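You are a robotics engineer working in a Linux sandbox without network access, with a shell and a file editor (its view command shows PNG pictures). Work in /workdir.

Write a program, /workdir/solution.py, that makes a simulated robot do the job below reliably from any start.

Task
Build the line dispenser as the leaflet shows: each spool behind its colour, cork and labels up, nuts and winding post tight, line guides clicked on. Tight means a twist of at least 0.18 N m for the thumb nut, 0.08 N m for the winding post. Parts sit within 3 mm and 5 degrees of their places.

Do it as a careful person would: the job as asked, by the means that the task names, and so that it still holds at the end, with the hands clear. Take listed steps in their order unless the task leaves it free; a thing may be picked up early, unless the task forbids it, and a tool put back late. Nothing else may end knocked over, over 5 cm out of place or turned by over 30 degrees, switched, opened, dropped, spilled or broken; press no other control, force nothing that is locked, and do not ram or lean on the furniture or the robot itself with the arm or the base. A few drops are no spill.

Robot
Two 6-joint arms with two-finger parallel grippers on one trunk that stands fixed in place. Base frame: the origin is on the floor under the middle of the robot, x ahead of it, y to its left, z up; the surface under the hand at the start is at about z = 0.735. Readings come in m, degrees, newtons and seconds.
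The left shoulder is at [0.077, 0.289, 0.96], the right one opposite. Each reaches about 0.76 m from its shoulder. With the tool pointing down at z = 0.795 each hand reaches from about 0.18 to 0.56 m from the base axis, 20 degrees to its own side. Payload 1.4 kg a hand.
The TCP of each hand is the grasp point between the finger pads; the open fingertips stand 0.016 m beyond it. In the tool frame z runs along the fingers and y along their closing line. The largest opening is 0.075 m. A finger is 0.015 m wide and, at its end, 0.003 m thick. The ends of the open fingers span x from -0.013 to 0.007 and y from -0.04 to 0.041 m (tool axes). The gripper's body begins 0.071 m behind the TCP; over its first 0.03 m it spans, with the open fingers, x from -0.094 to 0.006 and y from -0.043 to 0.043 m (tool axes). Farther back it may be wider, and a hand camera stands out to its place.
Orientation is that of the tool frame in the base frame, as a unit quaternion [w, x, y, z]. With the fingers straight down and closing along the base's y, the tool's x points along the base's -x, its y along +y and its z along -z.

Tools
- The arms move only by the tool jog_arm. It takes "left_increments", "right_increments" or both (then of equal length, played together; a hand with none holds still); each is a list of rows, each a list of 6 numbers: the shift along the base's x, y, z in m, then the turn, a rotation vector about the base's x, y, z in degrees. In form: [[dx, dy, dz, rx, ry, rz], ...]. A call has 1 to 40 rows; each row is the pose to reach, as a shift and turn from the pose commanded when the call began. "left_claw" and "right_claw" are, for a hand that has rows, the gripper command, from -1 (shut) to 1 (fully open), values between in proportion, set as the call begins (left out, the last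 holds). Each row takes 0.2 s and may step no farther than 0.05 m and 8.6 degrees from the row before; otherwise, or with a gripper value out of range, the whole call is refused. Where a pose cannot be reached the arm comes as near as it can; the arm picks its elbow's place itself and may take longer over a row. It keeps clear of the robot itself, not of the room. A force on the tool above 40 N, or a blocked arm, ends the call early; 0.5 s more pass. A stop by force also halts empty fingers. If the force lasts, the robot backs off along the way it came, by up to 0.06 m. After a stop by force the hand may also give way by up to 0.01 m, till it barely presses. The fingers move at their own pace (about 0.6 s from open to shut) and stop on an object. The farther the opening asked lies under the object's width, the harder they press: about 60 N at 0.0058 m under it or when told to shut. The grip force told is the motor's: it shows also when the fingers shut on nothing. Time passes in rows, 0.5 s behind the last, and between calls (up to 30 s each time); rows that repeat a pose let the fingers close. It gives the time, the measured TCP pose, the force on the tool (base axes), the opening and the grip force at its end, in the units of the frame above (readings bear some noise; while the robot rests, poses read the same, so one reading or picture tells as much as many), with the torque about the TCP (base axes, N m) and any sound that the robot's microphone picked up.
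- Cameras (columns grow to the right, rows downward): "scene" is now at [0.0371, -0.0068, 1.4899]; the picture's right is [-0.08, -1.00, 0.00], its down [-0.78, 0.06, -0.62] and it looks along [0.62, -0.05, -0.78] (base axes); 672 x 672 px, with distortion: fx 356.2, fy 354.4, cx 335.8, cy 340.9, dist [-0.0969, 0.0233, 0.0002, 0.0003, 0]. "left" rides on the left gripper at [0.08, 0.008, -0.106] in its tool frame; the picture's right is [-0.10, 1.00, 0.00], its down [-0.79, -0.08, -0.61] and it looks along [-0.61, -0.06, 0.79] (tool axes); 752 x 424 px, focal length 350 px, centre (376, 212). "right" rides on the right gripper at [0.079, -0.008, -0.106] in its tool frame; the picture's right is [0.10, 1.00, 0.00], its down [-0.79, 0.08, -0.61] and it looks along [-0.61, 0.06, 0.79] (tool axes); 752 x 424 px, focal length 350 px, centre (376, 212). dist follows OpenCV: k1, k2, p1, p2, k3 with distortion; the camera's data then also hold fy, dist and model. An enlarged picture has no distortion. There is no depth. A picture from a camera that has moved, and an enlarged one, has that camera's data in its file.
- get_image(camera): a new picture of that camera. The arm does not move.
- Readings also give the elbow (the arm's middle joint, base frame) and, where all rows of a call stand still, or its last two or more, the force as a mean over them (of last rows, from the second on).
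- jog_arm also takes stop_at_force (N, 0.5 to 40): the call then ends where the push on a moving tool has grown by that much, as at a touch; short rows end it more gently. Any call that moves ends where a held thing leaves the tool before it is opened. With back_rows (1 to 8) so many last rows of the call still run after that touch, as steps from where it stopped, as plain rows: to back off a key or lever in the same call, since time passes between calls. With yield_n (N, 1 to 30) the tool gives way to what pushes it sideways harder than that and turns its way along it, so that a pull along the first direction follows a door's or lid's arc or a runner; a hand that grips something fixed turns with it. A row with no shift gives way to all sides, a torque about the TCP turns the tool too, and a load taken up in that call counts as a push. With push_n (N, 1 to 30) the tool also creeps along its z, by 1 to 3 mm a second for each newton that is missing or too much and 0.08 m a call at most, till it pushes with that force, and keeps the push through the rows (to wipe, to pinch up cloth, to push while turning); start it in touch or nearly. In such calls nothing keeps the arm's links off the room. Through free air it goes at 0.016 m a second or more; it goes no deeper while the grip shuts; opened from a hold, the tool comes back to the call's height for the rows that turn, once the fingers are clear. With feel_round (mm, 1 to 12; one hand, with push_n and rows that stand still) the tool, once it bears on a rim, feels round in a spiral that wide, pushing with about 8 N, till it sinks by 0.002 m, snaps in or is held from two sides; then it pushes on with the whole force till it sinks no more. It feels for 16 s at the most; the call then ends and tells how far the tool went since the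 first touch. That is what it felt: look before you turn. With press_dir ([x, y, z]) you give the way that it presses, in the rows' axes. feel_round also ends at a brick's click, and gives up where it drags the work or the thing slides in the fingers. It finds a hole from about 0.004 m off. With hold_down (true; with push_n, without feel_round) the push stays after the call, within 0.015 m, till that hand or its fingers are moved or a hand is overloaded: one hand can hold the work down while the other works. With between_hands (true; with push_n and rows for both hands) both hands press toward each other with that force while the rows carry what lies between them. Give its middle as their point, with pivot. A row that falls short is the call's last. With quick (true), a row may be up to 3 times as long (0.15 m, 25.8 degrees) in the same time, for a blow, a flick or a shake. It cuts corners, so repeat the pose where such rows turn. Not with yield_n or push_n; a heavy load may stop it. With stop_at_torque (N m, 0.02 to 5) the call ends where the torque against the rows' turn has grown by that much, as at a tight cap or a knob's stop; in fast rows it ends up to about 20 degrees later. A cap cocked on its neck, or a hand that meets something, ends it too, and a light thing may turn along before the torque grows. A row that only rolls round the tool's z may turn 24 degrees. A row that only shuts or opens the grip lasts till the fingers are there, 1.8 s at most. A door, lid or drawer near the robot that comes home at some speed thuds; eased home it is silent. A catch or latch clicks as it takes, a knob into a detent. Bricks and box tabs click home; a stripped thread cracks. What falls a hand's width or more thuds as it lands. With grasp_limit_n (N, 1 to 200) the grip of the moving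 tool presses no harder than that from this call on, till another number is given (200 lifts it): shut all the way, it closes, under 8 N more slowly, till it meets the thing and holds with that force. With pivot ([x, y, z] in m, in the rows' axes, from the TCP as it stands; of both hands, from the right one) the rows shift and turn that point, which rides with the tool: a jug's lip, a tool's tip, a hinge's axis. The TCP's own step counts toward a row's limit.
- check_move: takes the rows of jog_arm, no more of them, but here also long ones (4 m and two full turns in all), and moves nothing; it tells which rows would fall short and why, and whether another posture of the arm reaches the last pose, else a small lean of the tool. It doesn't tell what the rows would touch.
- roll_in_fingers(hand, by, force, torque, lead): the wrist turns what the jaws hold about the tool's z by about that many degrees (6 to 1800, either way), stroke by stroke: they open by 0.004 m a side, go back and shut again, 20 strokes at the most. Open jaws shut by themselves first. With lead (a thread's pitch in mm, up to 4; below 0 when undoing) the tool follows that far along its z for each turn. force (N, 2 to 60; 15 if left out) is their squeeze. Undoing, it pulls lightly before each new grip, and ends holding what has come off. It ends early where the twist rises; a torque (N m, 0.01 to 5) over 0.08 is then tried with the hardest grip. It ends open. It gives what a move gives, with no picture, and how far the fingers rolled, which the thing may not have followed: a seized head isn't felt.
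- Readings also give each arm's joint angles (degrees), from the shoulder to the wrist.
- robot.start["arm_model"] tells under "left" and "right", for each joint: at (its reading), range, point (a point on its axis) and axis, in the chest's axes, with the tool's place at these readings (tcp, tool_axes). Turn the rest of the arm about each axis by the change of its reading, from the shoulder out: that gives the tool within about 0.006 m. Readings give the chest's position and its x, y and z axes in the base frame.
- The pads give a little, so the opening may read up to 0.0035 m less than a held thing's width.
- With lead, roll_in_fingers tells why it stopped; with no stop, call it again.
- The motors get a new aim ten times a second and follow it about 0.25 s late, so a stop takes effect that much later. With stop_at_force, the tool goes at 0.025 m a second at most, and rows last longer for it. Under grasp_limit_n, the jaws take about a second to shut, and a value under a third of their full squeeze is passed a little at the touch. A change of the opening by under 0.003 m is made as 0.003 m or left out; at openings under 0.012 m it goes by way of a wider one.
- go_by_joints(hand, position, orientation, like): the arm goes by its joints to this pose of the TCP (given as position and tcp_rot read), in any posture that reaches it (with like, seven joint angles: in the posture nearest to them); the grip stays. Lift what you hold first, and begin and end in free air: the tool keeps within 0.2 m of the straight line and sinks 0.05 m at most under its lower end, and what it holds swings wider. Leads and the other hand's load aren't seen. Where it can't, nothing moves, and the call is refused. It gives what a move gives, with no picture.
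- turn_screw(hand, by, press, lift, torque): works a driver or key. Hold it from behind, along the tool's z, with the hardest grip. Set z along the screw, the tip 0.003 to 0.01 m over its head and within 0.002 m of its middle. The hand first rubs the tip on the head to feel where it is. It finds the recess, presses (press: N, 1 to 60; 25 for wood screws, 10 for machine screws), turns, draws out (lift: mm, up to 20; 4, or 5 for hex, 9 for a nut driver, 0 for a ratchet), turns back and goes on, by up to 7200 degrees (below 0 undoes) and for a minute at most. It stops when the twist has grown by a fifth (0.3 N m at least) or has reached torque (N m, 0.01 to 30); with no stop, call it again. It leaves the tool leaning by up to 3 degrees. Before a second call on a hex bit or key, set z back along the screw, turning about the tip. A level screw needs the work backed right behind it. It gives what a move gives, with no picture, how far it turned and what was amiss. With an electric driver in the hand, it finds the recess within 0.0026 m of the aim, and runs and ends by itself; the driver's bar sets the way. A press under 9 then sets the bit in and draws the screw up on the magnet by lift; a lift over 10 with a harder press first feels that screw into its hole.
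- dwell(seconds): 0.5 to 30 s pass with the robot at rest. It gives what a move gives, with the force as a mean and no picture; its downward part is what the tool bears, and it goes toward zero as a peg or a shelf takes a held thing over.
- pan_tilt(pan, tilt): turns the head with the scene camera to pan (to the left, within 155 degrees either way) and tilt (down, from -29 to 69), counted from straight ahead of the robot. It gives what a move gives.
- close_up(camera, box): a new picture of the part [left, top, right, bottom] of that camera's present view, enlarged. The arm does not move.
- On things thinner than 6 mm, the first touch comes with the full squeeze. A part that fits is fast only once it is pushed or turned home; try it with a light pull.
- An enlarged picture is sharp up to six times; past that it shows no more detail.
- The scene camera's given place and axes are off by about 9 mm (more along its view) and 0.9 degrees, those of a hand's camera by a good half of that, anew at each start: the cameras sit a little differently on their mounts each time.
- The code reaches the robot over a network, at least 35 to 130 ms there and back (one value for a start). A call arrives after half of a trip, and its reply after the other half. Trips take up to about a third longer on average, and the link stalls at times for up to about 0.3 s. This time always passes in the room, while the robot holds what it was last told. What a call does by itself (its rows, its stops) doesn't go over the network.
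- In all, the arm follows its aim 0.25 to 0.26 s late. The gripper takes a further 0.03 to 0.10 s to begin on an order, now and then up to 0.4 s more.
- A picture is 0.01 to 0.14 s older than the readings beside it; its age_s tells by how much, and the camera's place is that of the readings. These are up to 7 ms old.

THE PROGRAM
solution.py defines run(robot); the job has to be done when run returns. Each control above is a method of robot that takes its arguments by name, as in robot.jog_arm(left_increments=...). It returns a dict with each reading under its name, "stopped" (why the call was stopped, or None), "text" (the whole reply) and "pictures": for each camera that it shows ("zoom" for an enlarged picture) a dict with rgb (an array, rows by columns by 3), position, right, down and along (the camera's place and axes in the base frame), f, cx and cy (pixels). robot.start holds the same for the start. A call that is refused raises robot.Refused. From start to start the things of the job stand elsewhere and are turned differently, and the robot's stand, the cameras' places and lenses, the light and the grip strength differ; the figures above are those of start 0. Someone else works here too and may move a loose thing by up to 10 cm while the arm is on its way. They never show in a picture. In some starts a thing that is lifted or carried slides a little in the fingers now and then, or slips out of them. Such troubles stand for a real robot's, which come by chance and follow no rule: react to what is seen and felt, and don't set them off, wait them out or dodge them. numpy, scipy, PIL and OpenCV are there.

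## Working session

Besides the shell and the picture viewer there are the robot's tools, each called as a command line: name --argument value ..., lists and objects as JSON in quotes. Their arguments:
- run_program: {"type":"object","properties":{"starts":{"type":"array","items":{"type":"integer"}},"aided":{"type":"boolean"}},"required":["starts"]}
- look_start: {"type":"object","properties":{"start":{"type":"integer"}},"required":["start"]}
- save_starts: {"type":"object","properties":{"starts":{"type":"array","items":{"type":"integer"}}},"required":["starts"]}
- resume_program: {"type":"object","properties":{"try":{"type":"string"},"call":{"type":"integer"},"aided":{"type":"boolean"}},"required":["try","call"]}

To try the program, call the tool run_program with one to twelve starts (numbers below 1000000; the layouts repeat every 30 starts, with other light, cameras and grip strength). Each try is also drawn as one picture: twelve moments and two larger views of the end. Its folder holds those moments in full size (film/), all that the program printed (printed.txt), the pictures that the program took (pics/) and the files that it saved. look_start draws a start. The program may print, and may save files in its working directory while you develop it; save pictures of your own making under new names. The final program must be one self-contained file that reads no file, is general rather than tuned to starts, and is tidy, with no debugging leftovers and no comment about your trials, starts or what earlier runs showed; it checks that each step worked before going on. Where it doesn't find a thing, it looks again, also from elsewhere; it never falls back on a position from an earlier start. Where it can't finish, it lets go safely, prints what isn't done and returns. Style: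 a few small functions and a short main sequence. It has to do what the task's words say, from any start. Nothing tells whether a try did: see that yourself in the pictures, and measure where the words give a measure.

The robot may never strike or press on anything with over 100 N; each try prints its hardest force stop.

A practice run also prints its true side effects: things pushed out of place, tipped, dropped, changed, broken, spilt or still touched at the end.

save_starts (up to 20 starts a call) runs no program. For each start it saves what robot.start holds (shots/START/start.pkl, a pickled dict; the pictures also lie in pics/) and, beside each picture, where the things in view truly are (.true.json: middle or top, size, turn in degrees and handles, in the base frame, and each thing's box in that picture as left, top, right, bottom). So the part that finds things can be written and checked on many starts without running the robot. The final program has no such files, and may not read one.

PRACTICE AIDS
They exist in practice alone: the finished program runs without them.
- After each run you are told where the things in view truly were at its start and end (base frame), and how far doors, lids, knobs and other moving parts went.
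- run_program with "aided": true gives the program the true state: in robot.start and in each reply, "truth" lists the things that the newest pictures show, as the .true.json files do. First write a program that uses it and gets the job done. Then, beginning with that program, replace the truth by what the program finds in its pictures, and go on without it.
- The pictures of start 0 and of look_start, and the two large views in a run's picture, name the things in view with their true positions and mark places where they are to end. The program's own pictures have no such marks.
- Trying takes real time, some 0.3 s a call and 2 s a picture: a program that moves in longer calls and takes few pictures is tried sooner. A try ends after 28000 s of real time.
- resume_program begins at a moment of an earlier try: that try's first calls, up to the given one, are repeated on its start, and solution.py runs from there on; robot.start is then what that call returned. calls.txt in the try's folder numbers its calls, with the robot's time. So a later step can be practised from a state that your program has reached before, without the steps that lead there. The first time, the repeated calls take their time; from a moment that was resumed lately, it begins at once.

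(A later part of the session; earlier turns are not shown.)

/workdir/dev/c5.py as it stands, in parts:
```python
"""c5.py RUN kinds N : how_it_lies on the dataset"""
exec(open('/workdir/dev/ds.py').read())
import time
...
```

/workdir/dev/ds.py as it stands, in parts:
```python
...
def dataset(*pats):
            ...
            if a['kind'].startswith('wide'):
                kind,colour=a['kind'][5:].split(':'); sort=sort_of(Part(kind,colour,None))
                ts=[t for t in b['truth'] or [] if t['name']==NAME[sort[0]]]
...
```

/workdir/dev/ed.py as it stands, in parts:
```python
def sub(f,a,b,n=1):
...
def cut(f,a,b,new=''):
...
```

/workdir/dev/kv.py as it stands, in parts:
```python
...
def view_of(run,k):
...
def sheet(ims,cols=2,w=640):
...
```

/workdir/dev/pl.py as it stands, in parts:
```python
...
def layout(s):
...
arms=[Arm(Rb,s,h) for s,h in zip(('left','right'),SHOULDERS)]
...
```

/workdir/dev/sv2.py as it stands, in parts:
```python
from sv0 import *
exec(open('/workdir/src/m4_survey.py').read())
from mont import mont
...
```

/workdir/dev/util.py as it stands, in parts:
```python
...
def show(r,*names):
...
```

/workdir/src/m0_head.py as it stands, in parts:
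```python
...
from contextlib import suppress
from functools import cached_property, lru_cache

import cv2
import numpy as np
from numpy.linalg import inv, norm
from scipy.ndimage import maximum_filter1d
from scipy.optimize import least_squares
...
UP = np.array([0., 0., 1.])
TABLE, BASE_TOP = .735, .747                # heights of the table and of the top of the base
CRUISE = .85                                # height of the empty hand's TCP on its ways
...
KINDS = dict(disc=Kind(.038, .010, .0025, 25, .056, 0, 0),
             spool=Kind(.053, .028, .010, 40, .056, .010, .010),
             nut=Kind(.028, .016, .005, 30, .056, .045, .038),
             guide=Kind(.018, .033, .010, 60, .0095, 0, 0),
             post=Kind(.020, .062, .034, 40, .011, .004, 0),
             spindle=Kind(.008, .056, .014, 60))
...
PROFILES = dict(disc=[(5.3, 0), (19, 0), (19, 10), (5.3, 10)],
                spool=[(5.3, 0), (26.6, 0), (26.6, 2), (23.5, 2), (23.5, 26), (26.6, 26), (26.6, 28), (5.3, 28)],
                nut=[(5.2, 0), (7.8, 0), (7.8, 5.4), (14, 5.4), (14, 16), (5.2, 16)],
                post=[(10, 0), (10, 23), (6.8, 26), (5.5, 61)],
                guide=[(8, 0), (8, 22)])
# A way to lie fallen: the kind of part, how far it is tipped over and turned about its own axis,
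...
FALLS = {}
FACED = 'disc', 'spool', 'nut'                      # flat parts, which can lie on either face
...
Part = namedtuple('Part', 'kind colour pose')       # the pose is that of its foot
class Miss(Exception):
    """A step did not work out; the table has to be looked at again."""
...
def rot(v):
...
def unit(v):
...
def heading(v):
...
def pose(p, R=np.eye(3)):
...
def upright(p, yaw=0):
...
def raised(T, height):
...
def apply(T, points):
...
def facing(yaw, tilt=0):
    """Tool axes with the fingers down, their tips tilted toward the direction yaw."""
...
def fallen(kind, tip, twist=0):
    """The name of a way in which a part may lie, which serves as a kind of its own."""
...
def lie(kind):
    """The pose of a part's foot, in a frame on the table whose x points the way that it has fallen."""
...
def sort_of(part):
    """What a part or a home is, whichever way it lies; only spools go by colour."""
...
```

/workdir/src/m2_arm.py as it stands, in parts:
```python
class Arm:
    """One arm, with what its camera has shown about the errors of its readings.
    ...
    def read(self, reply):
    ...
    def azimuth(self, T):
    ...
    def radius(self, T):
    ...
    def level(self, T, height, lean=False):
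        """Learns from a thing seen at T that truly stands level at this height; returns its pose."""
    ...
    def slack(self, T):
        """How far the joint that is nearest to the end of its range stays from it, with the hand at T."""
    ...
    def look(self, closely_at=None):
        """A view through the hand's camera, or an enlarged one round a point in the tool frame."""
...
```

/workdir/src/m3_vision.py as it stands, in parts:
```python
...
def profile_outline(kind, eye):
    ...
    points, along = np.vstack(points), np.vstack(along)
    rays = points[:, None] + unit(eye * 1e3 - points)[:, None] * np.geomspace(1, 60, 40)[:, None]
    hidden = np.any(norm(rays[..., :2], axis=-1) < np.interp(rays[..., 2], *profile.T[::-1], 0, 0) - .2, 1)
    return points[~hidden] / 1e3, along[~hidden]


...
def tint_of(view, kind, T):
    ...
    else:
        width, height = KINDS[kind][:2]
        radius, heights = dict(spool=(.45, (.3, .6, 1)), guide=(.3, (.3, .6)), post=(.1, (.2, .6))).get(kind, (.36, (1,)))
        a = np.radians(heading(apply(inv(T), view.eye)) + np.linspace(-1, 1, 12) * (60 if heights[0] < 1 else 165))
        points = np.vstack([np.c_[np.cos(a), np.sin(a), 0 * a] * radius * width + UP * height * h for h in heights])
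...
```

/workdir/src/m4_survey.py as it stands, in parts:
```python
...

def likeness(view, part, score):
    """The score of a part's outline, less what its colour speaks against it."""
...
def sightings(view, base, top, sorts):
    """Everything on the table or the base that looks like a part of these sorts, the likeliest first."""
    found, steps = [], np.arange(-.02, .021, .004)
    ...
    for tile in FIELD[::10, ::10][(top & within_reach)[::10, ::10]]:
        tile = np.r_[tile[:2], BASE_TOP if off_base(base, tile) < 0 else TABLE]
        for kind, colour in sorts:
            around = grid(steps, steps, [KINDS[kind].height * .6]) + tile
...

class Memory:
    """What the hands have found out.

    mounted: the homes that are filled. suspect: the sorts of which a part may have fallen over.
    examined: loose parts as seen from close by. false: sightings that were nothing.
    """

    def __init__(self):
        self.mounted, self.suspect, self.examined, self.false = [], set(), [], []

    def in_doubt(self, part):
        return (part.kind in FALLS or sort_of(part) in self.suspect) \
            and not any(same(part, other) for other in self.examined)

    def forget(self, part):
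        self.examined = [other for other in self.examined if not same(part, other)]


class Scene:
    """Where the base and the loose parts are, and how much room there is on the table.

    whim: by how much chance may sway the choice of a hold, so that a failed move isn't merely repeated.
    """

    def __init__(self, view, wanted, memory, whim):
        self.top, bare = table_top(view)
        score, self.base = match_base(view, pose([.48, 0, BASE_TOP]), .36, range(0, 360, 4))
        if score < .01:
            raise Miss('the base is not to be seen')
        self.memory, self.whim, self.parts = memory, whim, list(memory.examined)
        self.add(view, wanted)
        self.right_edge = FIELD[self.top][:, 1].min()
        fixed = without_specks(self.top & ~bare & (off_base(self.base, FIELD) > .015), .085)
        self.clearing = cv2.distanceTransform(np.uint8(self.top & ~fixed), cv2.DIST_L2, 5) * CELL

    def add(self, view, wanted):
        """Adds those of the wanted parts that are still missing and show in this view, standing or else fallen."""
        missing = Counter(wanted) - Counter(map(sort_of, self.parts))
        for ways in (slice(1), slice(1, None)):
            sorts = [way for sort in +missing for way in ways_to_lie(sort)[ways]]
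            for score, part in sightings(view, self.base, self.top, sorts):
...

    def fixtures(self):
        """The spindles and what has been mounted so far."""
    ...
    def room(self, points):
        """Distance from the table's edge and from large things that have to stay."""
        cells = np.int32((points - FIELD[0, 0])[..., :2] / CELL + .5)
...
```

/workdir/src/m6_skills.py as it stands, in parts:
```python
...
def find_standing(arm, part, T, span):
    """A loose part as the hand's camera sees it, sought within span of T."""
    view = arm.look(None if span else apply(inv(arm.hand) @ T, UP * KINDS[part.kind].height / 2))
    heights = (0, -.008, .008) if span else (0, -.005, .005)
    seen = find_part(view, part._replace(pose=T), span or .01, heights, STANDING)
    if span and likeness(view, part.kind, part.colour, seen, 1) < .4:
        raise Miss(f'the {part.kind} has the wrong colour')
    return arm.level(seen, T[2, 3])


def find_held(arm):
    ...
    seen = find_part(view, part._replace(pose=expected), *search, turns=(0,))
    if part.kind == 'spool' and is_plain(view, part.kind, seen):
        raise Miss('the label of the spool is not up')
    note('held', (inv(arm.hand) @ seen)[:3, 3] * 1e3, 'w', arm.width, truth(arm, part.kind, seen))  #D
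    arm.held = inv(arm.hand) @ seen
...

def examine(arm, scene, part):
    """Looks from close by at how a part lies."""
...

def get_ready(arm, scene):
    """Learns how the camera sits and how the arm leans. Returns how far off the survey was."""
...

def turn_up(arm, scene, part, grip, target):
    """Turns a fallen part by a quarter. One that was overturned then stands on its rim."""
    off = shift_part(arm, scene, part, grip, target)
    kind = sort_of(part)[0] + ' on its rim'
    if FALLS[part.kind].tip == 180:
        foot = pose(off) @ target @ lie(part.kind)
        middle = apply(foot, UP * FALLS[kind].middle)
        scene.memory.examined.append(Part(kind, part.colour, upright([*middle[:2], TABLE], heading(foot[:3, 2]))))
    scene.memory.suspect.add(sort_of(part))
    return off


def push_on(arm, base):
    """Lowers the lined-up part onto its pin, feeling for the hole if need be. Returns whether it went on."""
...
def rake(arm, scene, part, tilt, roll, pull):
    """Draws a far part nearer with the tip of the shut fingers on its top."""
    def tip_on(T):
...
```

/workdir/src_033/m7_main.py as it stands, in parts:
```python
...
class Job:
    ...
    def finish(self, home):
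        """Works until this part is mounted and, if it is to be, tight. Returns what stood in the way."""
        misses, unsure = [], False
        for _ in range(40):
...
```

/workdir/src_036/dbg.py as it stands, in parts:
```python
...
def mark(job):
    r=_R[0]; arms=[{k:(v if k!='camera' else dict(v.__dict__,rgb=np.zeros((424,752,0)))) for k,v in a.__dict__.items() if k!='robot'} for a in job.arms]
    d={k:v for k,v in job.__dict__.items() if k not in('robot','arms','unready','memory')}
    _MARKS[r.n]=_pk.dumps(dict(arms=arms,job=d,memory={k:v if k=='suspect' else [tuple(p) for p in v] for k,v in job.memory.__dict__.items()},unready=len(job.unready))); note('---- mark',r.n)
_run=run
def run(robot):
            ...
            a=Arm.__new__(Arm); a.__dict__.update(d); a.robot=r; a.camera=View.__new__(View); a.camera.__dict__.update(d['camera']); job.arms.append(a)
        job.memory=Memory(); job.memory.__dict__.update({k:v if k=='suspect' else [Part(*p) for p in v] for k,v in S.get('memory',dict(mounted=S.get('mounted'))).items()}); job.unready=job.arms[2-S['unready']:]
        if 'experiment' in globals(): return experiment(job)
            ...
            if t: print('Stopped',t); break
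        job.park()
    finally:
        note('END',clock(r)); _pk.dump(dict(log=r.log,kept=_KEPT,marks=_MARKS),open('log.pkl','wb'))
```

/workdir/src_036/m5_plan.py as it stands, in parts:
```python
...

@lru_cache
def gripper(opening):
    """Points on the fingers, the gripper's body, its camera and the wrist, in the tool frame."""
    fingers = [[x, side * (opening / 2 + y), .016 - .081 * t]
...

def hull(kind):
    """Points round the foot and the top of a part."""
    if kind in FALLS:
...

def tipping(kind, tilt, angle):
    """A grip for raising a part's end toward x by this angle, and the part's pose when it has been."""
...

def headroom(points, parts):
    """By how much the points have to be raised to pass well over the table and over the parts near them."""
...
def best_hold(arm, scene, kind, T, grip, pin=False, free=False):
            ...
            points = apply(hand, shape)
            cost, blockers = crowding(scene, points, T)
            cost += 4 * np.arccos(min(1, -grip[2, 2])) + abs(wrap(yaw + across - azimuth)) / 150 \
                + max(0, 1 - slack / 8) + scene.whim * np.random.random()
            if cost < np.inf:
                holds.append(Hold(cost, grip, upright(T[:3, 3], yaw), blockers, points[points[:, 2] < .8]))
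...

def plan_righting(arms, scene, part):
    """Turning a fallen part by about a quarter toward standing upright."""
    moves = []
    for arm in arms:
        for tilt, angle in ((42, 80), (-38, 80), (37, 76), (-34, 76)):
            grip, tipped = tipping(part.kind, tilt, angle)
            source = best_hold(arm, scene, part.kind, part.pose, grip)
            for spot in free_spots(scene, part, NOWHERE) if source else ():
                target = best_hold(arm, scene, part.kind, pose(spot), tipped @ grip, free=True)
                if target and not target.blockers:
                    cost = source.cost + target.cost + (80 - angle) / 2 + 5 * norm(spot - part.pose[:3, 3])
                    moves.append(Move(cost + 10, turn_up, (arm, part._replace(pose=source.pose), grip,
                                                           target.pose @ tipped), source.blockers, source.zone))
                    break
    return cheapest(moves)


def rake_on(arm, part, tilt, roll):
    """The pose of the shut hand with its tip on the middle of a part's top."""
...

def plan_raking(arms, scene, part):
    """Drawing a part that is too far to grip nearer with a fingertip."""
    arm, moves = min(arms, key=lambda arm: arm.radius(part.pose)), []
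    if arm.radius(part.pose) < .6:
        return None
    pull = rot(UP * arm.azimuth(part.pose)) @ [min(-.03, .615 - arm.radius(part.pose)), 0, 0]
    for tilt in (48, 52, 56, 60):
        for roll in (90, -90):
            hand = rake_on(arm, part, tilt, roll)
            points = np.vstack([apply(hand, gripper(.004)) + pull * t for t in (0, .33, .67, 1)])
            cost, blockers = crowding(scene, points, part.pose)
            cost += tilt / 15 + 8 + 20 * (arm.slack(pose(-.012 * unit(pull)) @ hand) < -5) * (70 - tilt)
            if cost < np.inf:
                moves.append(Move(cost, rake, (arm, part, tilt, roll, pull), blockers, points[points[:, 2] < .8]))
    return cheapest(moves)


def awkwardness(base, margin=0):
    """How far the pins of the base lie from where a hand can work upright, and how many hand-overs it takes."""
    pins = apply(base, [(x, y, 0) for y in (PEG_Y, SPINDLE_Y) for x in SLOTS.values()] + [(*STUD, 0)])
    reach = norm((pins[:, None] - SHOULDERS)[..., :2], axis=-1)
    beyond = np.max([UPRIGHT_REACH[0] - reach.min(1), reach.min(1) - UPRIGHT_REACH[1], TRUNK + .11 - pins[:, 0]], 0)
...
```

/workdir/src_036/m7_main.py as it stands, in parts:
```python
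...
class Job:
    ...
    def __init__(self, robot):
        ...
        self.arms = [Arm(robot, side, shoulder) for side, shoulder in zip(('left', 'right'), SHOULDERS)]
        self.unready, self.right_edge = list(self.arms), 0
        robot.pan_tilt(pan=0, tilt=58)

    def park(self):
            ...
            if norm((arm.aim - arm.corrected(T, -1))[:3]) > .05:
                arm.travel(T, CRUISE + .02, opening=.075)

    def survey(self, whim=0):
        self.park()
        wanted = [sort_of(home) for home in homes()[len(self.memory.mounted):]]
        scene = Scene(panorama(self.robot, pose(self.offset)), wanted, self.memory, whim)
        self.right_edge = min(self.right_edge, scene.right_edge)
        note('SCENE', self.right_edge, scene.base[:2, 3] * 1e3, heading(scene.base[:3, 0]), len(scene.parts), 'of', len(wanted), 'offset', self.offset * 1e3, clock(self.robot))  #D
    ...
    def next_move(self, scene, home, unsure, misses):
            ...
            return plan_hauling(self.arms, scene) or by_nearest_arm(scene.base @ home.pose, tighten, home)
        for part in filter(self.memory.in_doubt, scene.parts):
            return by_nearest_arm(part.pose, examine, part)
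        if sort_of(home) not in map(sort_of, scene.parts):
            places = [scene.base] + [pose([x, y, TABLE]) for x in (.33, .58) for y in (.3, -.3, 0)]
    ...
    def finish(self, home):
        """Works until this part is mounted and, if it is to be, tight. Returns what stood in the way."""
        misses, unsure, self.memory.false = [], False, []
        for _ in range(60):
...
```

View /workdir/pics/a.png

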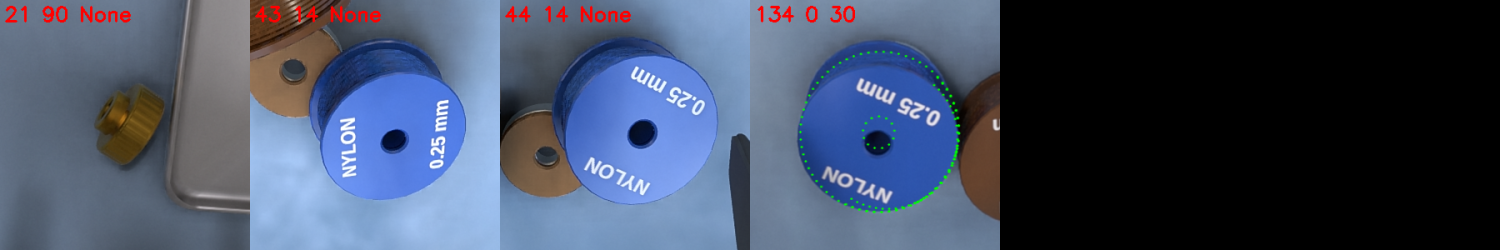

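```bash
cd /workdir/dev; cat > c6.py <<'E'
exec(open('/workdir/dev/ds.py').read())
D=[d for d in dataset('037','036_start7','035') if d[3][0]=='nut' and d[4] and d[4]['tilt']==90]; ims=[]; print(len(D))
kind=fallen('nut',90)
for run,a,b,sort,t in D[:8]+D[-1:]:
    v=view_of(run,b); best=max((match_part(v,kind,pose([*t['centre'][:2],t['centre'][2]-.014+h]),.012,range(0,360,8),.0008) for h in (0,)),key=lambda m:m[0])
    T=fit(v,kind,best[1],[.003,.003,.005,.02,.02,.1],(8,5,3))[0]; P,s=agreement(v,kind,T,np.zeros((1,3))); px=v.pixels(P); c=np.int32(px.mean(0))
    im=cv2.resize(np.clip(v.rgb[c[1]-65:c[1]+65,c[0]-65:c[0]+65,::-1]*1.4,0,255).astype(np.uint8),None,fx=3,fy=3,interpolation=cv2.INTER_CUBIC)
    for p,q in zip(px,s[0]): cv2.circle(im,tuple(np.int32((p-c+65+.5)*3)),2,(0,255,0) if q>.4 else (0,0,255) if q<0 else (0,255,255),-1)
    cv2.putText(im,f"{best[0]:.2f} {s.mean():.2f} {evidence(v,kind,T):.1f}",(5,25),0,.8,(255,255,255),2); ims.append(im)
sheet(ims,5,310)
E
python c6.py
```

```text
Traceback (most recent call last):
  File "/workdir/dev/c6.py", line 2, in <module>
    D=[d for d in dataset('037','036_start7','035') if d[3][0]=='nut' and d[4] and d[4]['tilt']==90]; ims=[]; print(len(D))
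                  ~~~~~~~^^^^^^^^^^^^^^^^^^^^^^^^^^
  File "<string>", line 13, in dataset
KeyError: 'overturned nut'
```

View /workdir/pics/a.png

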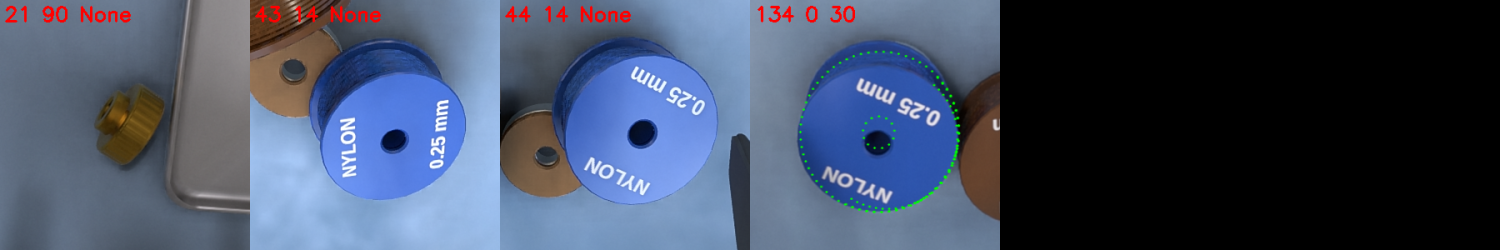

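```bash
cd /workdir/dev; sed -i "s/sort=sort_of(Part(kind,colour,None))/kind=[k for k in NAME if k in kind][0]; sort=sort_of(Part(kind,colour,None))/" ds.py; python c6.py
```

```text
23
```

View /workdir/pics/a.png

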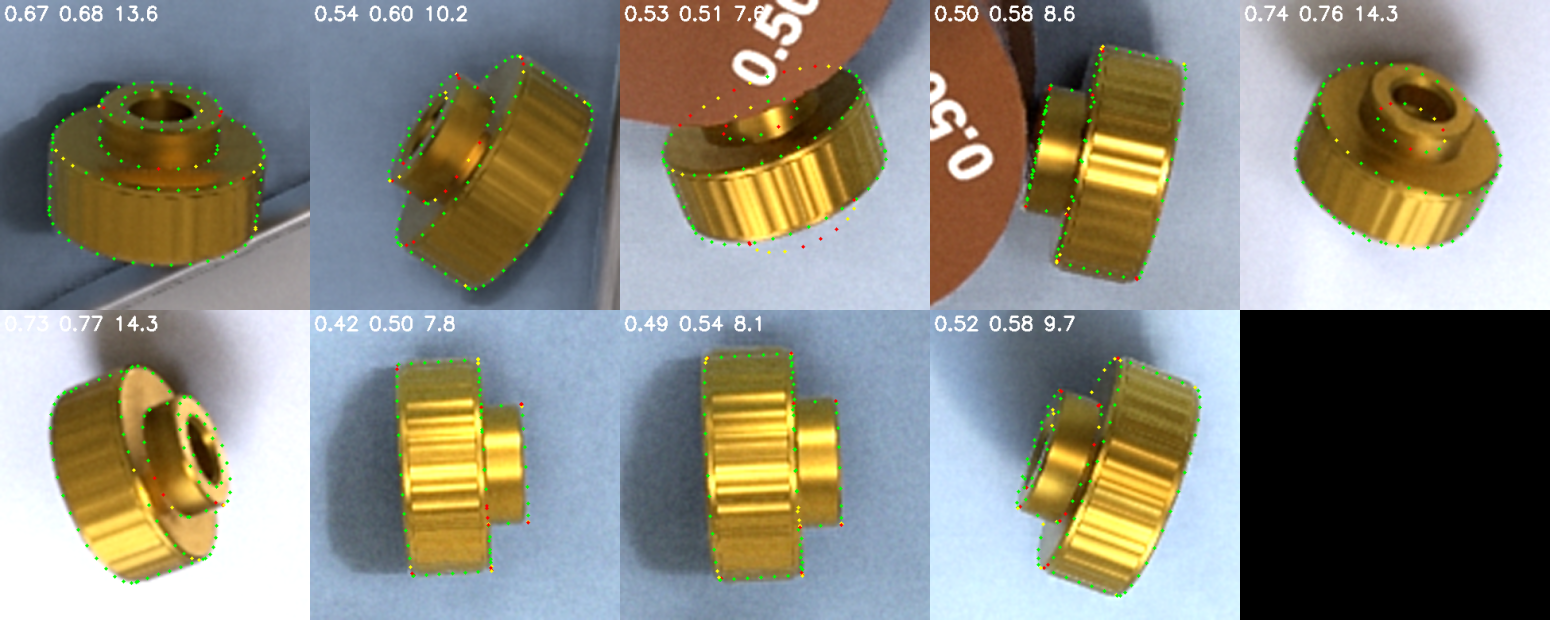

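```bash
cd /workdir/src; python - <<'E'
exec(open('/workdir/dev/ed.py').read())
sub('m3_vision.py',"""    rays = points[:, None] + unit(eye * 1e3 - points)[:, None] * np.geomspace(1, 60, 40)[:, None]
    hidden = np.any(norm(rays[..., :2], axis=-1) < np.interp(rays[..., 2], *profile.T[::-1], 0, 0) - .2, 1)
    return points[~hidden] / 1e3, along[~hidden]
""","""    sight = unit(eye * 1e3 - points)
    rays = points[:, None] + sight[:, None] * np.geomspace(1, 60, 40)[:, None]
    hidden = np.any(norm(rays[..., :2], axis=-1) < np.interp(rays[..., 2], *profile.T[::-1], 0, 0) - .2, 1)
    plain = ~hidden & (norm(np.cross(along, sight), axis=1) > .45)
    return points[plain] / 1e3, along[plain]
""")
cut('m4_survey.py','class Memory:','    def fixtures(','''class Memory:
    """What has been found out so far.

    mounted: the homes that are filled. examined: loose parts as seen from close by. false: places where none was.
    suspect: the sorts of which a part may have fallen over. orderly: for each sort, the last view in which none had.
    """

    def __init__(self):
        self.mounted, self.examined, self.false, self.suspect, self.orderly = [], [], [], set(), {}

    def forget(self, part):
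        self.examined = [other for other in self.examined if not same(part, other)]


class Scene:
    """Where the base and the loose parts are, and how much room there is on the table.

    leads: where parts may lie that have to be examined.
    whim: by how much chance may sway the choice of a hold, so that a failed move isn't merely repeated.
    """

    def __init__(self, view, wanted, memory, whim):
        self.top, bare = table_top(view)
        score, self.base = match_base(view, pose([.48, 0, BASE_TOP]), .36, range(0, 360, 4))
        if score < .01:
            raise Miss('the base is not to be seen')
        self.memory, self.whim, self.parts, self.leads = memory, whim, list(memory.examined), []
        self.right_edge = FIELD[self.top][:, 1].min()
        fixed = without_specks(self.top & ~bare & (off_base(self.base, FIELD) > .015), .085)
        self.clearing = cv2.distanceTransform(np.uint8(self.top & ~fixed), cv2.DIST_L2, 5) * CELL
        missing = self.add(view, wanted)
        for sort in set(wanted):
            self.leads += self.doubts(view, sort, missing[sort])

    def is_new(self, view, part, others=()):
        known = self.fixtures() + self.parts + [other for other in self.memory.false if other[:2] == part[:2]]
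        return not any(same(part, other) or covers(view, part, other) for other in known + list(others))

    def add(self, view, wanted):
        """Adds the wanted parts that stand in this view; faint ones become leads. Returns those still missing."""
        missing, faint = Counter(wanted) - Counter(map(sort_of, self.parts)), []
        for score, part in sightings(view, self.base, self.top, list(missing)):
            if score > .25 and missing[part[:2]] > 0 and self.is_new(view, part, faint):
                (self.parts if score > .4 else faint).append(part)
                missing[part[:2]] -= score > .4
        self.leads += faint
        return missing

    def doubts(self, view, sort, missing):
        """Where parts of this sort may lie fallen, from what has changed since they all stood."""
        parts, before = [part for part in self.parts if sort_of(part) == sort], self.memory.orderly.get(sort, view)
        change = norm(view.tint - before.tint, axis=-1) > .12
        leads = [part for part in parts if sort in self.memory.suspect
                 and not any(same(part, other) for other in self.memory.examined)
                 and np.any(sample(np.float32(change), view.pixels(apply(part.pose, hull(part.kind) * .6))))]
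        if missing:
            leads += self.patches(view, sort, sample(np.float32(change), view.pixels(FIELD + .01 * UP)) > .5)
        elif not leads and not any(part.kind in FALLS for part in parts):
            self.memory.orderly[sort] = view
            self.memory.suspect.discard(sort)
        return leads

    def patches(self, view, sort, mask):
        """Patches in this mask of FIELD that no known thing accounts for, those most like this sort first."""
        shown = view.classes(FIELD + .01 * UP)
        coloured = shown[LOOKS[sort][0]] | shown['grey'] & (sort[0] == 'disc')
        mask = cv2.morphologyEx(np.uint8(mask & self.top & ~shown['table']), cv2.MORPH_OPEN, np.ones((2, 2)))
        for part in self.fixtures() + self.parts:
            for height in (0, .5, 1) if part.kind != 'spindle' else ():
                middle = apply(part.pose, UP * height * KINDS[part.kind].height)
                off = norm(np.cross(unit(FIELD + .01 * UP - view.eye), middle - view.eye), axis=-1)
                mask[off < KINDS[part.kind].width / 2 + .003] = 0
        count, labels = cv2.connectedComponents(mask)
        found = []
        for patch in (labels == label for label in range(1, count)):
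            if 6 <= patch.sum() <= 400:
                part = Part(*sort, resting(self.base, FIELD[patch].mean(0)))
                found.append((np.sum(coloured[patch]) / (patch.sum() + 10), part))
        return [part for _, part in sorted(found, key=lambda entry: -entry[0])
                if not any(same(part, other) for other in self.memory.false)]

''')
sub('m4_survey.py','def likeness(view, part','''def resting(base, point, yaw=0):
    """The pose under this point on the base or, beside that, on the table."""
    return upright([*point[:2], BASE_TOP if off_base(base, point) < 0 else TABLE], yaw)


def likeness(view, part''')
sub('m4_survey.py',"""        tile = np.r_[tile[:2], BASE_TOP if off_base(base, tile) < 0 else TABLE]
""","""        tile = resting(base, tile)[:3, 3]
""")
sub('m4_survey.py','''"""Everything on the table or the base that looks like a part of these sorts, the likeliest first."""''','''"""Everything on the table or the base that looks like a standing part of these sorts, the likeliest first."""''')

# ---- skills
sub('m6_skills.py',"""    view = arm.look(None if span else apply(inv(arm.hand) @ T, UP * KINDS[part.kind].height / 2))
    heights = (0, -.008, .008) if span else (0, -.005, .005)
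    seen = find_part(view, part._replace(pose=T), span or .01, heights, STANDING)
    if span and likeness(view, part.kind, part.colour, seen, 1) < .4:
        raise Miss(f'the {part.kind} has the wrong colour')
    return arm.level(seen, T[2, 3])
""","""    view = arm.look(None if span else apply(inv(arm.hand) @ T, UP * KINDS[part.kind].height / 2))
    heights = (0, -.008, .008) if span else (0, -.005, .005)
    seen = find_part(view, part._replace(pose=T), span or .01, heights, STANDING)
    if span and likeness(view, part._replace(pose=seen), 1) < .4:
        raise Miss(f'the {part.kind} has the wrong colour')
    seen = arm.level(seen, T[2, 3])
    return pose(seen[:3, 3], T[:3, :3]) if part.kind in FALLS and not span else seen
""")
sub('m6_skills.py',"""    if part.kind == 'spool' and is_plain(view, part.kind, seen):
        raise Miss('the label of the spool is not up')
""","""    if part.kind in FACED and not shows_top(view, part.kind, seen):
        raise Miss(f'the {part.kind} is upside down')
""")
cut('m6_skills.py','def examine(','def get_ready(','''def examine(arm, scene, lead):
    """Looks from close by whether a part of this sort is at this place, and how it lies."""
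    look_at(arm, lead.pose, .115, .02, np.random.uniform(-20, 20) * scene.whim)
    wide, close = arm.look(), arm.look(apply(inv(arm.hand) @ lead.pose, UP * .01))
    keep(wide, 'wide ' + lead.kind + ':' + lead.colour, lead.pose, lead.pose, 0)  #D
    keep(close, 'close ' + lead.kind + ':' + lead.colour, lead.pose, lead.pose, 0)  #D
    part = how_it_lies(wide, close, sort_of(lead), pose(lead.pose[:3, 3]))
    note('EXAMINED', part and part.kind, truth(arm, lead.kind, lead.pose))  #D
    if part and not any(same(part, other) for other in scene.fixtures() + scene.memory.examined):
        scene.memory.examined.append(part._replace(pose=resting(scene.base, part.pose[:3, 3], heading(part.pose[:3, 0]))))
    if not part or not same(part, lead):
        scene.memory.false.append(lead)
    return np.zeros(3)


def search(arm, scene, home, place):
    """Looks round a place with the hand's camera for a part that the survey does not show."""
    look_at(arm, place, .2, .12)
    view, sort, count = arm.look(), sort_of(home), len(scene.parts)
    scene.add(view, [sort])
    leads = scene.parts[count:] + scene.patches(view, sort, view.classes(FIELD + .01 * UP)[LOOKS[sort][0]])
    for lead in leads[:4]:
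        examine(arm, scene, lead)
        if sort in map(sort_of, scene.memory.examined):
            return np.zeros(3)
    raise Miss(f'no {home.kind} is to be seen')


''')
cut('m6_skills.py','def turn_up(','def push_on(','''def turn_up(arm, scene, part, grip, target):
    """Turns a fallen part upright; one that was overturned, only as far as onto its rim."""
    off, kind = shift_part(arm, scene, part, grip, target), fallen(sort_of(part)[0], 90)
    if FALLS[part.kind].tip > 110:
        foot = pose(off) @ target @ lie(part.kind)
        middle = apply(foot, UP * FALLS[kind].middle)
        scene.memory.examined.append(Part(kind, part.colour, resting(scene.base, middle, heading(foot[:3, 2]))))
    scene.memory.suspect.add(sort_of(part))
    return off


''')
# ---- planner
cut('m5_plan.py','def tipping(','def headroom(','''def tipping(kind, tilt, yaw, angle):
    """A grip for raising a part's end toward x by this angle, and the part's pose when it has been."""
    grip, tipped = grip_on(kind, tilt, yaw), pose(0, rot([0, -angle, 0]))
    tipped[2, 3] = -apply(tipped, hull(kind))[:, 2].min()
    lack = max(0, .003 - apply(tipped @ grip, FINGER_END)[:, 2].min())
    return pose(lack * tipped[2, :3] * [1, 1, 0]) @ grip, tipped


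''')
sub('m5_plan.py',"""    width, height = KINDS[kind][:2]
    return np.vstack([rot(UP * a) @ [width / 2, 0, z] for a in range(0, 360, 45) for z in (0, height)])
""","""    profile = np.divide(PROFILES[kind], 1e3)
    return np.vstack([rot(UP * a) @ [radius, 0, z] for a in range(0, 360, 45) for radius, z in profile])
""")
sub('m5_plan.py','''def hull(kind):
    """Points round the foot and the top of a part."""''','''@lru_cache
def hull(kind):
    """Points round the rims of a part."""''')
cut('m5_plan.py','def plan_righting(','def rake_on(','''def plan_righting(arms, scene, part):
    """Turning a fallen part upright, or an overturned one onto its rim; a few degrees it falls by itself."""
    tip, spots, moves = FALLS[part.kind].tip, free_spots(scene, part, NOWHERE)[::3], []
    needed = tip if tip <= 110 else tip - 90
    for arm, angle, sign in product(arms, (needed, needed - 7, needed - 14), (1, -1)):
        for lean in {42, 36} if angle > 55 else {0, angle // 2, min(angle, 40)}:
            grip, tipped = tipping(part.kind, sign * lean, 180 * (sign > 0), angle)
            source = angle - lean < 56 and best_hold(arm, scene, part.kind, part.pose, grip)
            targets = (best_hold(arm, scene, part.kind, pose(spot), tipped @ grip, free=True) for spot in spots)
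            target = source and next((hold for hold in targets if hold and not hold.blockers), None)
            if target:
                cost = source.cost + target.cost + (needed - angle) / 4 + 5 * norm((target.pose - part.pose)[:2, 3])
                moves.append(Move(cost + 10, turn_up, (arm, part._replace(pose=source.pose), grip,
                                                       target.pose @ tipped), source.blockers, source.zone))
    return cheapest(moves)


''')
cut('m5_plan.py','def plan_raking(','def awkwardness(','''def plan_raking(arms, scene, part):
    """Drawing a part that can't be gripped with a fingertip: a far one nearer, any other toward more room."""
    arm, moves = min(arms, key=lambda arm: arm.radius(part.pose)), []
    if arm.radius(part.pose) > .6:
        pull, tilts = rot(UP * arm.azimuth(part.pose)) @ [min(-.03, .615 - arm.radius(part.pose)), 0, 0], (48, 52, 56, 60)
    else:
        spots = free_spots(scene, part, part.pose[None, :3, 3])[:int(1 + 15 * scene.whim)]
        if not len(spots):
            return None
        pull, tilts = .05 * unit((spots[np.random.randint(len(spots))] - part.pose[:3, 3]) * [1, 1, 0]), (-15, 10, 30, 48)
    for tilt, roll in product(tilts, (90, -90)):
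        hand = rake_on(arm, part, tilt, roll)
        points = np.vstack([apply(hand, gripper(.004)) + pull * t for t in (0, .33, .67, 1)])
        cost, blockers = crowding(scene, points, part.pose)
        cost += abs(tilt) / 15 + 8 + 20 * (arm.slack(pose(-.012 * unit(pull)) @ hand) < -5) * (70 - tilt)
        if cost < np.inf:
            moves.append(Move(cost, rake, (arm, part, tilt, roll, pull), blockers, points[points[:, 2] < .8]))
    return cheapest(moves)


''')
sub('m5_plan.py',"""            cost, blockers = crowding(scene, points, T)
            cost += 4""","""            cost, blockers = crowding(scene, points, T)
            if norm(points[:, :2] - arm.other.hand[:2, 3], axis=1).min() < .125:
                continue
            cost += 4""")
sub('m0_head.py',"from functools import cached_property, lru_cache\n","from functools import cached_property, lru_cache\nfrom itertools import product\n")
sub('m6_skills.py','''"""Draws a far part nearer with the tip of the shut fingers on its top."""''','''"""Draws a part along with the tip of the shut fingers on its top."""''')
# ---- main
sub('m7_main.py',"""        self.unready, self.right_edge = list(self.arms), 0
""","""        self.arms[0].other, self.arms[1].other = self.arms[::-1]
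        self.unready, self.right_edge = list(self.arms), 0
""")
sub('m7_main.py',"""                arm.travel(T, CRUISE + .02, opening=.075)
""","""                try:
                    arm.travel(T, CRUISE + .02, opening=.075)
                except Miss:                # the other arm may be in its way
                    arm.other.go(raised(arm.other.hand, .1))
                    arm.aim_anew()
                    raise
""")
sub('m7_main.py',"""        for part in filter(self.memory.in_doubt, scene.parts):
            return by_nearest_arm(part.pose, examine, part)
""","""        for lead in scene.leads:
            return by_nearest_arm(lead.pose, examine, lead)
""")
sub('m7_main.py',"""    job.park()
""","""    with suppress(Miss, robot.Refused):
        job.park()
""")
sub('dbg.py',"if k!='robot'} for a in job.arms]","if k not in('robot','other')} for a in job.arms]")
sub('dbg.py',"memory={k:v if k=='suspect' else [tuple(p) for p in v] for k,v in job.memory.__dict__.items()}","memory={k:v if k=='suspect' else [tuple(p) for p in v] for k,v in job.memory.__dict__.items() if k!='orderly'}")
sub('dbg.py',"job.unready=job.arms[2-S['unready']:]","job.unready=job.arms[2-S['unready']:]; job.arms[0].other,job.arms[1].other=job.arms[::-1]")
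E
cat /workdir/dev/pl.py /workdir/dev/pla.sh
```

```text
# offline planner simulation on the true layouts
import sys,time,json,glob,pickle
exec(''.join(open(f'/workdir/src/{m}.py').read() for m in('m0_head','m1_kin','m2_arm','m3_vision','m4_survey','m5_plan')))
np.set_printoptions(precision=2,suppress=True,linewidth=170)
mount,shift_part,rake,haul,turn_up='mount','shift','rake','haul','turn'
NAME={'brake disc':'disc','suture spool':'spool','thumb nut':'nut','line guide':'guide','winding post':'post'}
def layout(s):
    T={}
    for f in glob.glob(f'/workdir/shots/{s}/pics/*.true.json'):
        for t in json.load(open(f))['things']: T[(t['name'],tuple(t['centre']))]=t
    for r in glob.glob('/workdir/runs/025_*'):
        if int(r.split('start')[1])%30==s:
            T={(t['name'],tuple(t['centre'])):t for n,kw,x,*_ in pickle.load(open(r+'/log.pkl','rb')) for t in x.get('truth') or []}
            T={(k[0],i):t for i,(k,t) in enumerate(T.items())}
    T=list(T.values()); S=Scene.__new__(Scene); S.memory=Memory(); S.mounted=S.memory.mounted; S.whim=0; S.parts=[]; cols=list(SLOTS); free=np.zeros(FIELD.shape[:2],bool); tray=None
    for t in T:
        if t['name']=='dispenser base': S.base=upright([*t['centre'][:2],BASE_TOP],t['yaw'])
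        elif t['name']=='fittings tray': tray=upright([*t['centre'][:2],0],t['yaw']); size=t['size']
        elif not any(norm(p.pose[:2,3]-t['centre'][:2])<.01 for p in S.parts): k=NAME[t['name']]; S.parts.append(Part(k,cols.pop() if k=='spool' else '',upright([*t['centre'][:2],TABLE],t['yaw'])))
    if tray is None:
        P=np.array([p.pose[:3,3] for p in S.parts if p.kind in('nut','guide','post')]); N=[p for p in S.parts if p.kind=='nut']
        tray=upright(P.mean(0),heading(N[0].pose[:3,3]-N[1].pose[:3,3])); size=(.25,.19)
    free=(FIELD[...,0]>.19)&(FIELD[...,0]<.82)&(FIELD[...,1]>tray[1,3]-.25)&(FIELD[...,1]<tray[1,3]+.95)&(np.max(abs(apply(inv(tray),FIELD)[...,:2])-np.array(size[:2])/2,-1)>0)
    S.clearing=cv2.distanceTransform(np.uint8(free),cv2.DIST_L2,5)*CELL
    return S
class Rb: start=pickle.load(open('/workdir/shots/0/start.pkl','rb'))
arms=[Arm(Rb,s,h) for s,h in zip(('left','right'),SHOULDERS)]
import os
for a in arms: a.lean=np.array([0,float(os.environ.get("LEAN",0)),0])
def sim(s,rng=None):
    S=layout(s); out=[]; tm=0
    for home in homes():
        if not any(p[:2]==sort_of(home) for p in S.parts): S.mounted.append(home); out.append('?'); continue
        for k in range(14):
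            t0=time.time()
            try: m=plan(arms,S,home)
            except Miss as e: out.append(f'MISS {home.kind} {e}'); break
            tm=max(tm,time.time()-t0); a=m.details[0]; p=m.details[1]; rest=[q for q in S.parts if norm(q.pose[:2,3]-p.pose[:2,3])>.002]
            tilt=lambda g:round(np.degrees(np.arccos(-g[2,2])))
            if m.skill=='mount': S.parts=rest; S.mounted.append(home); out.append(f'{a.side[0]}{p.kind[0].upper()}{tilt(m.details[2])}'); break
            if m.skill=='shift': S.parts=rest+[p._replace(pose=m.details[3])]; out.append(f'{a.side[0]}>{p.kind[0]}{tilt(m.details[2])}')
            if m.skill=='rake': S.parts=rest+[p._replace(pose=pose(m.details[4])@p.pose)]; out.append(f'rake{p.kind[0]}{m.details[2]}')
            if m.skill=='haul':
                d=m.details[3]; at=apply(inv(S.base),p.pose[:3,3]); n=int(round(norm(d)/.02))
                for i in range(n): S.base=drawn(S.base,at,d/n)
                c=apply(S.base,at); S.base=pose(c+np.r_[np.random.randn(2)*.008,0])@upright(0,np.random.randn()*norm(d)*100)@pose(-c)@S.base
                out.append(f'[{a.side[0]}haul{tilt(m.details[2])} {norm(d)*100:.0f}cm→{S.base[0,3]*100:.0f},{S.base[1,3]*100:.0f},{heading(S.base[:3,0]):.0f}]')
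        else: out.append('LOOP')
    b,h=awkwardness(S.base); print(s,' '.join(out),f'| {b.max()*1e3:.0f} n={len(out)} t={tm:.1f}',flush=True)
if __name__=='__main__':
    for s in map(int,sys.argv[1:]): sim(s)
(LEAN=$1 python pl.py $(seq 0 14) > /tmp/p1.txt &  LEAN=$1 python pl.py $(seq 15 29) > /tmp/p2.txt; wait); cat /tmp/p1.txt /tmp/p2.txt | grep "MISS\|LOOP" | sed -E 's/ [lr][DSNGP](0|5)\b//g' | cut -c1-330; cat /tmp/p1.txt /tmp/p2.txt | sed -E 's/ .*\|//' | tr '\n' ';'
```

```bash
cd /workdir/src; python - <<'E'
exec(open('/workdir/dev/ed.py').read())
sub('m0_head.py',"guide=[(8, 0), (8, 22)])","guide=[(8, 0), (8, 22), (4, 32)])")
cut('m5_plan.py','def plan_raking(','    for tilt, roll in product(','''def plan_raking(arms, scene, part):
    """Drawing a part that can't be gripped with a fingertip: a far one nearer, a flat one toward more room."""
    arm, at, moves = min(arms, key=lambda arm: arm.radius(part.pose)), part.pose[:3, 3], []
    if arm.radius(part.pose) > .6:
        pull, tilts = rot(UP * arm.azimuth(part.pose))[:, 0] * min(-.03, .615 - arm.radius(part.pose)), (48, 52, 56, 60)
    elif part.kind in ('guide', 'post'):
        return None
    else:
        others = [other for other in scene.fixtures() + scene.parts if norm(other.pose[:3, 3] - at) > .002]

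        def room(pull):
            way = at + np.outer((.4, .7, 1), pull)
            walls = np.minimum(abs(scene.room(way)), abs(off_base(scene.base, way)))
            return np.minimum(walls, gaps(way, others).min(initial=.05)).sum() + scene.whim * np.random.random() / 100

        pull, tilts = max((rot(UP * a)[:, 0] * .035 for a in range(0, 360, 20)), key=room), (-15, 10, 30, 48)
''')
sub('m5_plan.py',"""    move = plan_hauling(arms, scene) or cheapest(map(direct, parts)) \\
""","""    stuck = [part for part in parts if part.kind in FALLS and scene.whim > 1 + 4 * np.random.random()]
    move = plan_hauling(arms, scene) or cheapest(plan_raking(arms, scene, part) for part in stuck) \\
        or cheapest(map(direct, parts)) \\
""")
sub('m4_survey.py',"""        self.clearing = cv2.distanceTransform(np.uint8(self.top & ~fixed), cv2.DIST_L2, 5) * CELL
""","""        self.clearing = CELL * (distance_transform_edt(self.top & ~fixed) - distance_transform_edt(fixed))
""")
sub('m4_survey.py','''"""Distance from the table's edge and from large things that have to stay."""''','''"""Distance from the table's edge and from large things that have to stay; below zero over those."""''')
sub('m0_head.py',"from scipy.ndimage import maximum_filter1d","from scipy.ndimage import distance_transform_edt, maximum_filter1d")
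cut('m6_skills.py',"    if part and not any(same(part, other) for other in scene.fixtures()","    return np.zeros(3)","""    new = part and not any(same(part, other) for other in scene.fixtures() + scene.memory.examined)
    if new:
        T = resting(scene.base, part.pose[:3, 3], heading(part.pose[:3, 0]))
        scene.memory.examined.append(part._replace(pose=T))
    if not new or not same(part, lead):
        scene.memory.false.append(lead)
""")
sub('m6_skills.py',"""    look_at(arm, place, .2, .12)
    view, sort""","""    scene.memory.false.clear()
    look_at(arm, place, .2, .12)
    view, sort""")
sub('m6_skills.py',"leads[:4]","leads[:5]")
sub('m7_main.py',"misses, unsure, self.memory.false = [], False, []","misses, unsure = [], False")
sub('/workdir/dev/pl.py',"""arms=[Arm(Rb,s,h) for s,h in zip(('left','right'),SHOULDERS)]
""","""Arm.aim_anew=lambda s:None
arms=[Arm(Rb,s,h) for s,h in zip(('left','right'),SHOULDERS)]
arms[0].other,arms[1].other=arms[::-1]
def parked(S):
    edge=FIELD[S.clearing>0][:,1].min(); swing = np.degrees(np.arcsin(np.clip((-edge - .32) / .27, 0, .87)))
    for arm, azimuth, radius in zip(arms, (60, -swing), (.26, .22)): arm.reading = pose(arm.shoulder + rot(UP * azimuth) @ [radius, 0, -.01], facing(azimuth))
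""")
sub('/workdir/dev/pl.py',"S=layout(s); out=[]; tm=0","S=layout(s); out=[]; tm=0; parked(S)")
E
cd ../dev; export OMP_NUM_THREADS=1 OPENBLAS_NUM_THREADS=1; time sh pla.sh 3
```

```text
0 0 n=22 t=2.1;1 0 n=19 t=3.6;2 0 n=23 t=1.1;3 6 n=17 t=1.2;4 6 n=19 t=7.7;5 1 n=22 t=1.9;6 0 n=17 t=9.6;7 0 n=21 t=1.4;8 0 n=23 t=1.8;9 0 n=17 t=1.4;10 0 n=20 t=1.7;11 0 n=22 t=14.9;12 0 n=22 t=2.1;13 3 n=19 t=1.9;14 0 n=18 t=0.6;15 0 n=20 t=5.6;16 0 n=22 t=1.7;17 0 n=21 t=3.6;18 6 n=21 t=1.3;19 0 n=19 t=1.8;20 0 n=27 t=1.8;21 0 n=19 t=1.3;22 0 n=21 t=3.1;23 0 n=22 t=1.5;24 0 n=18 t=1.7;25 0 n=20 t=1.9;26 0 n=21 t=1.3;27 0 n=19 t=3.3;28 0 n=19 t=4.3;29 0 n=23 t=1.5;
real	2m11.483s
user	4m12.627s
sys	0m4.136s
```

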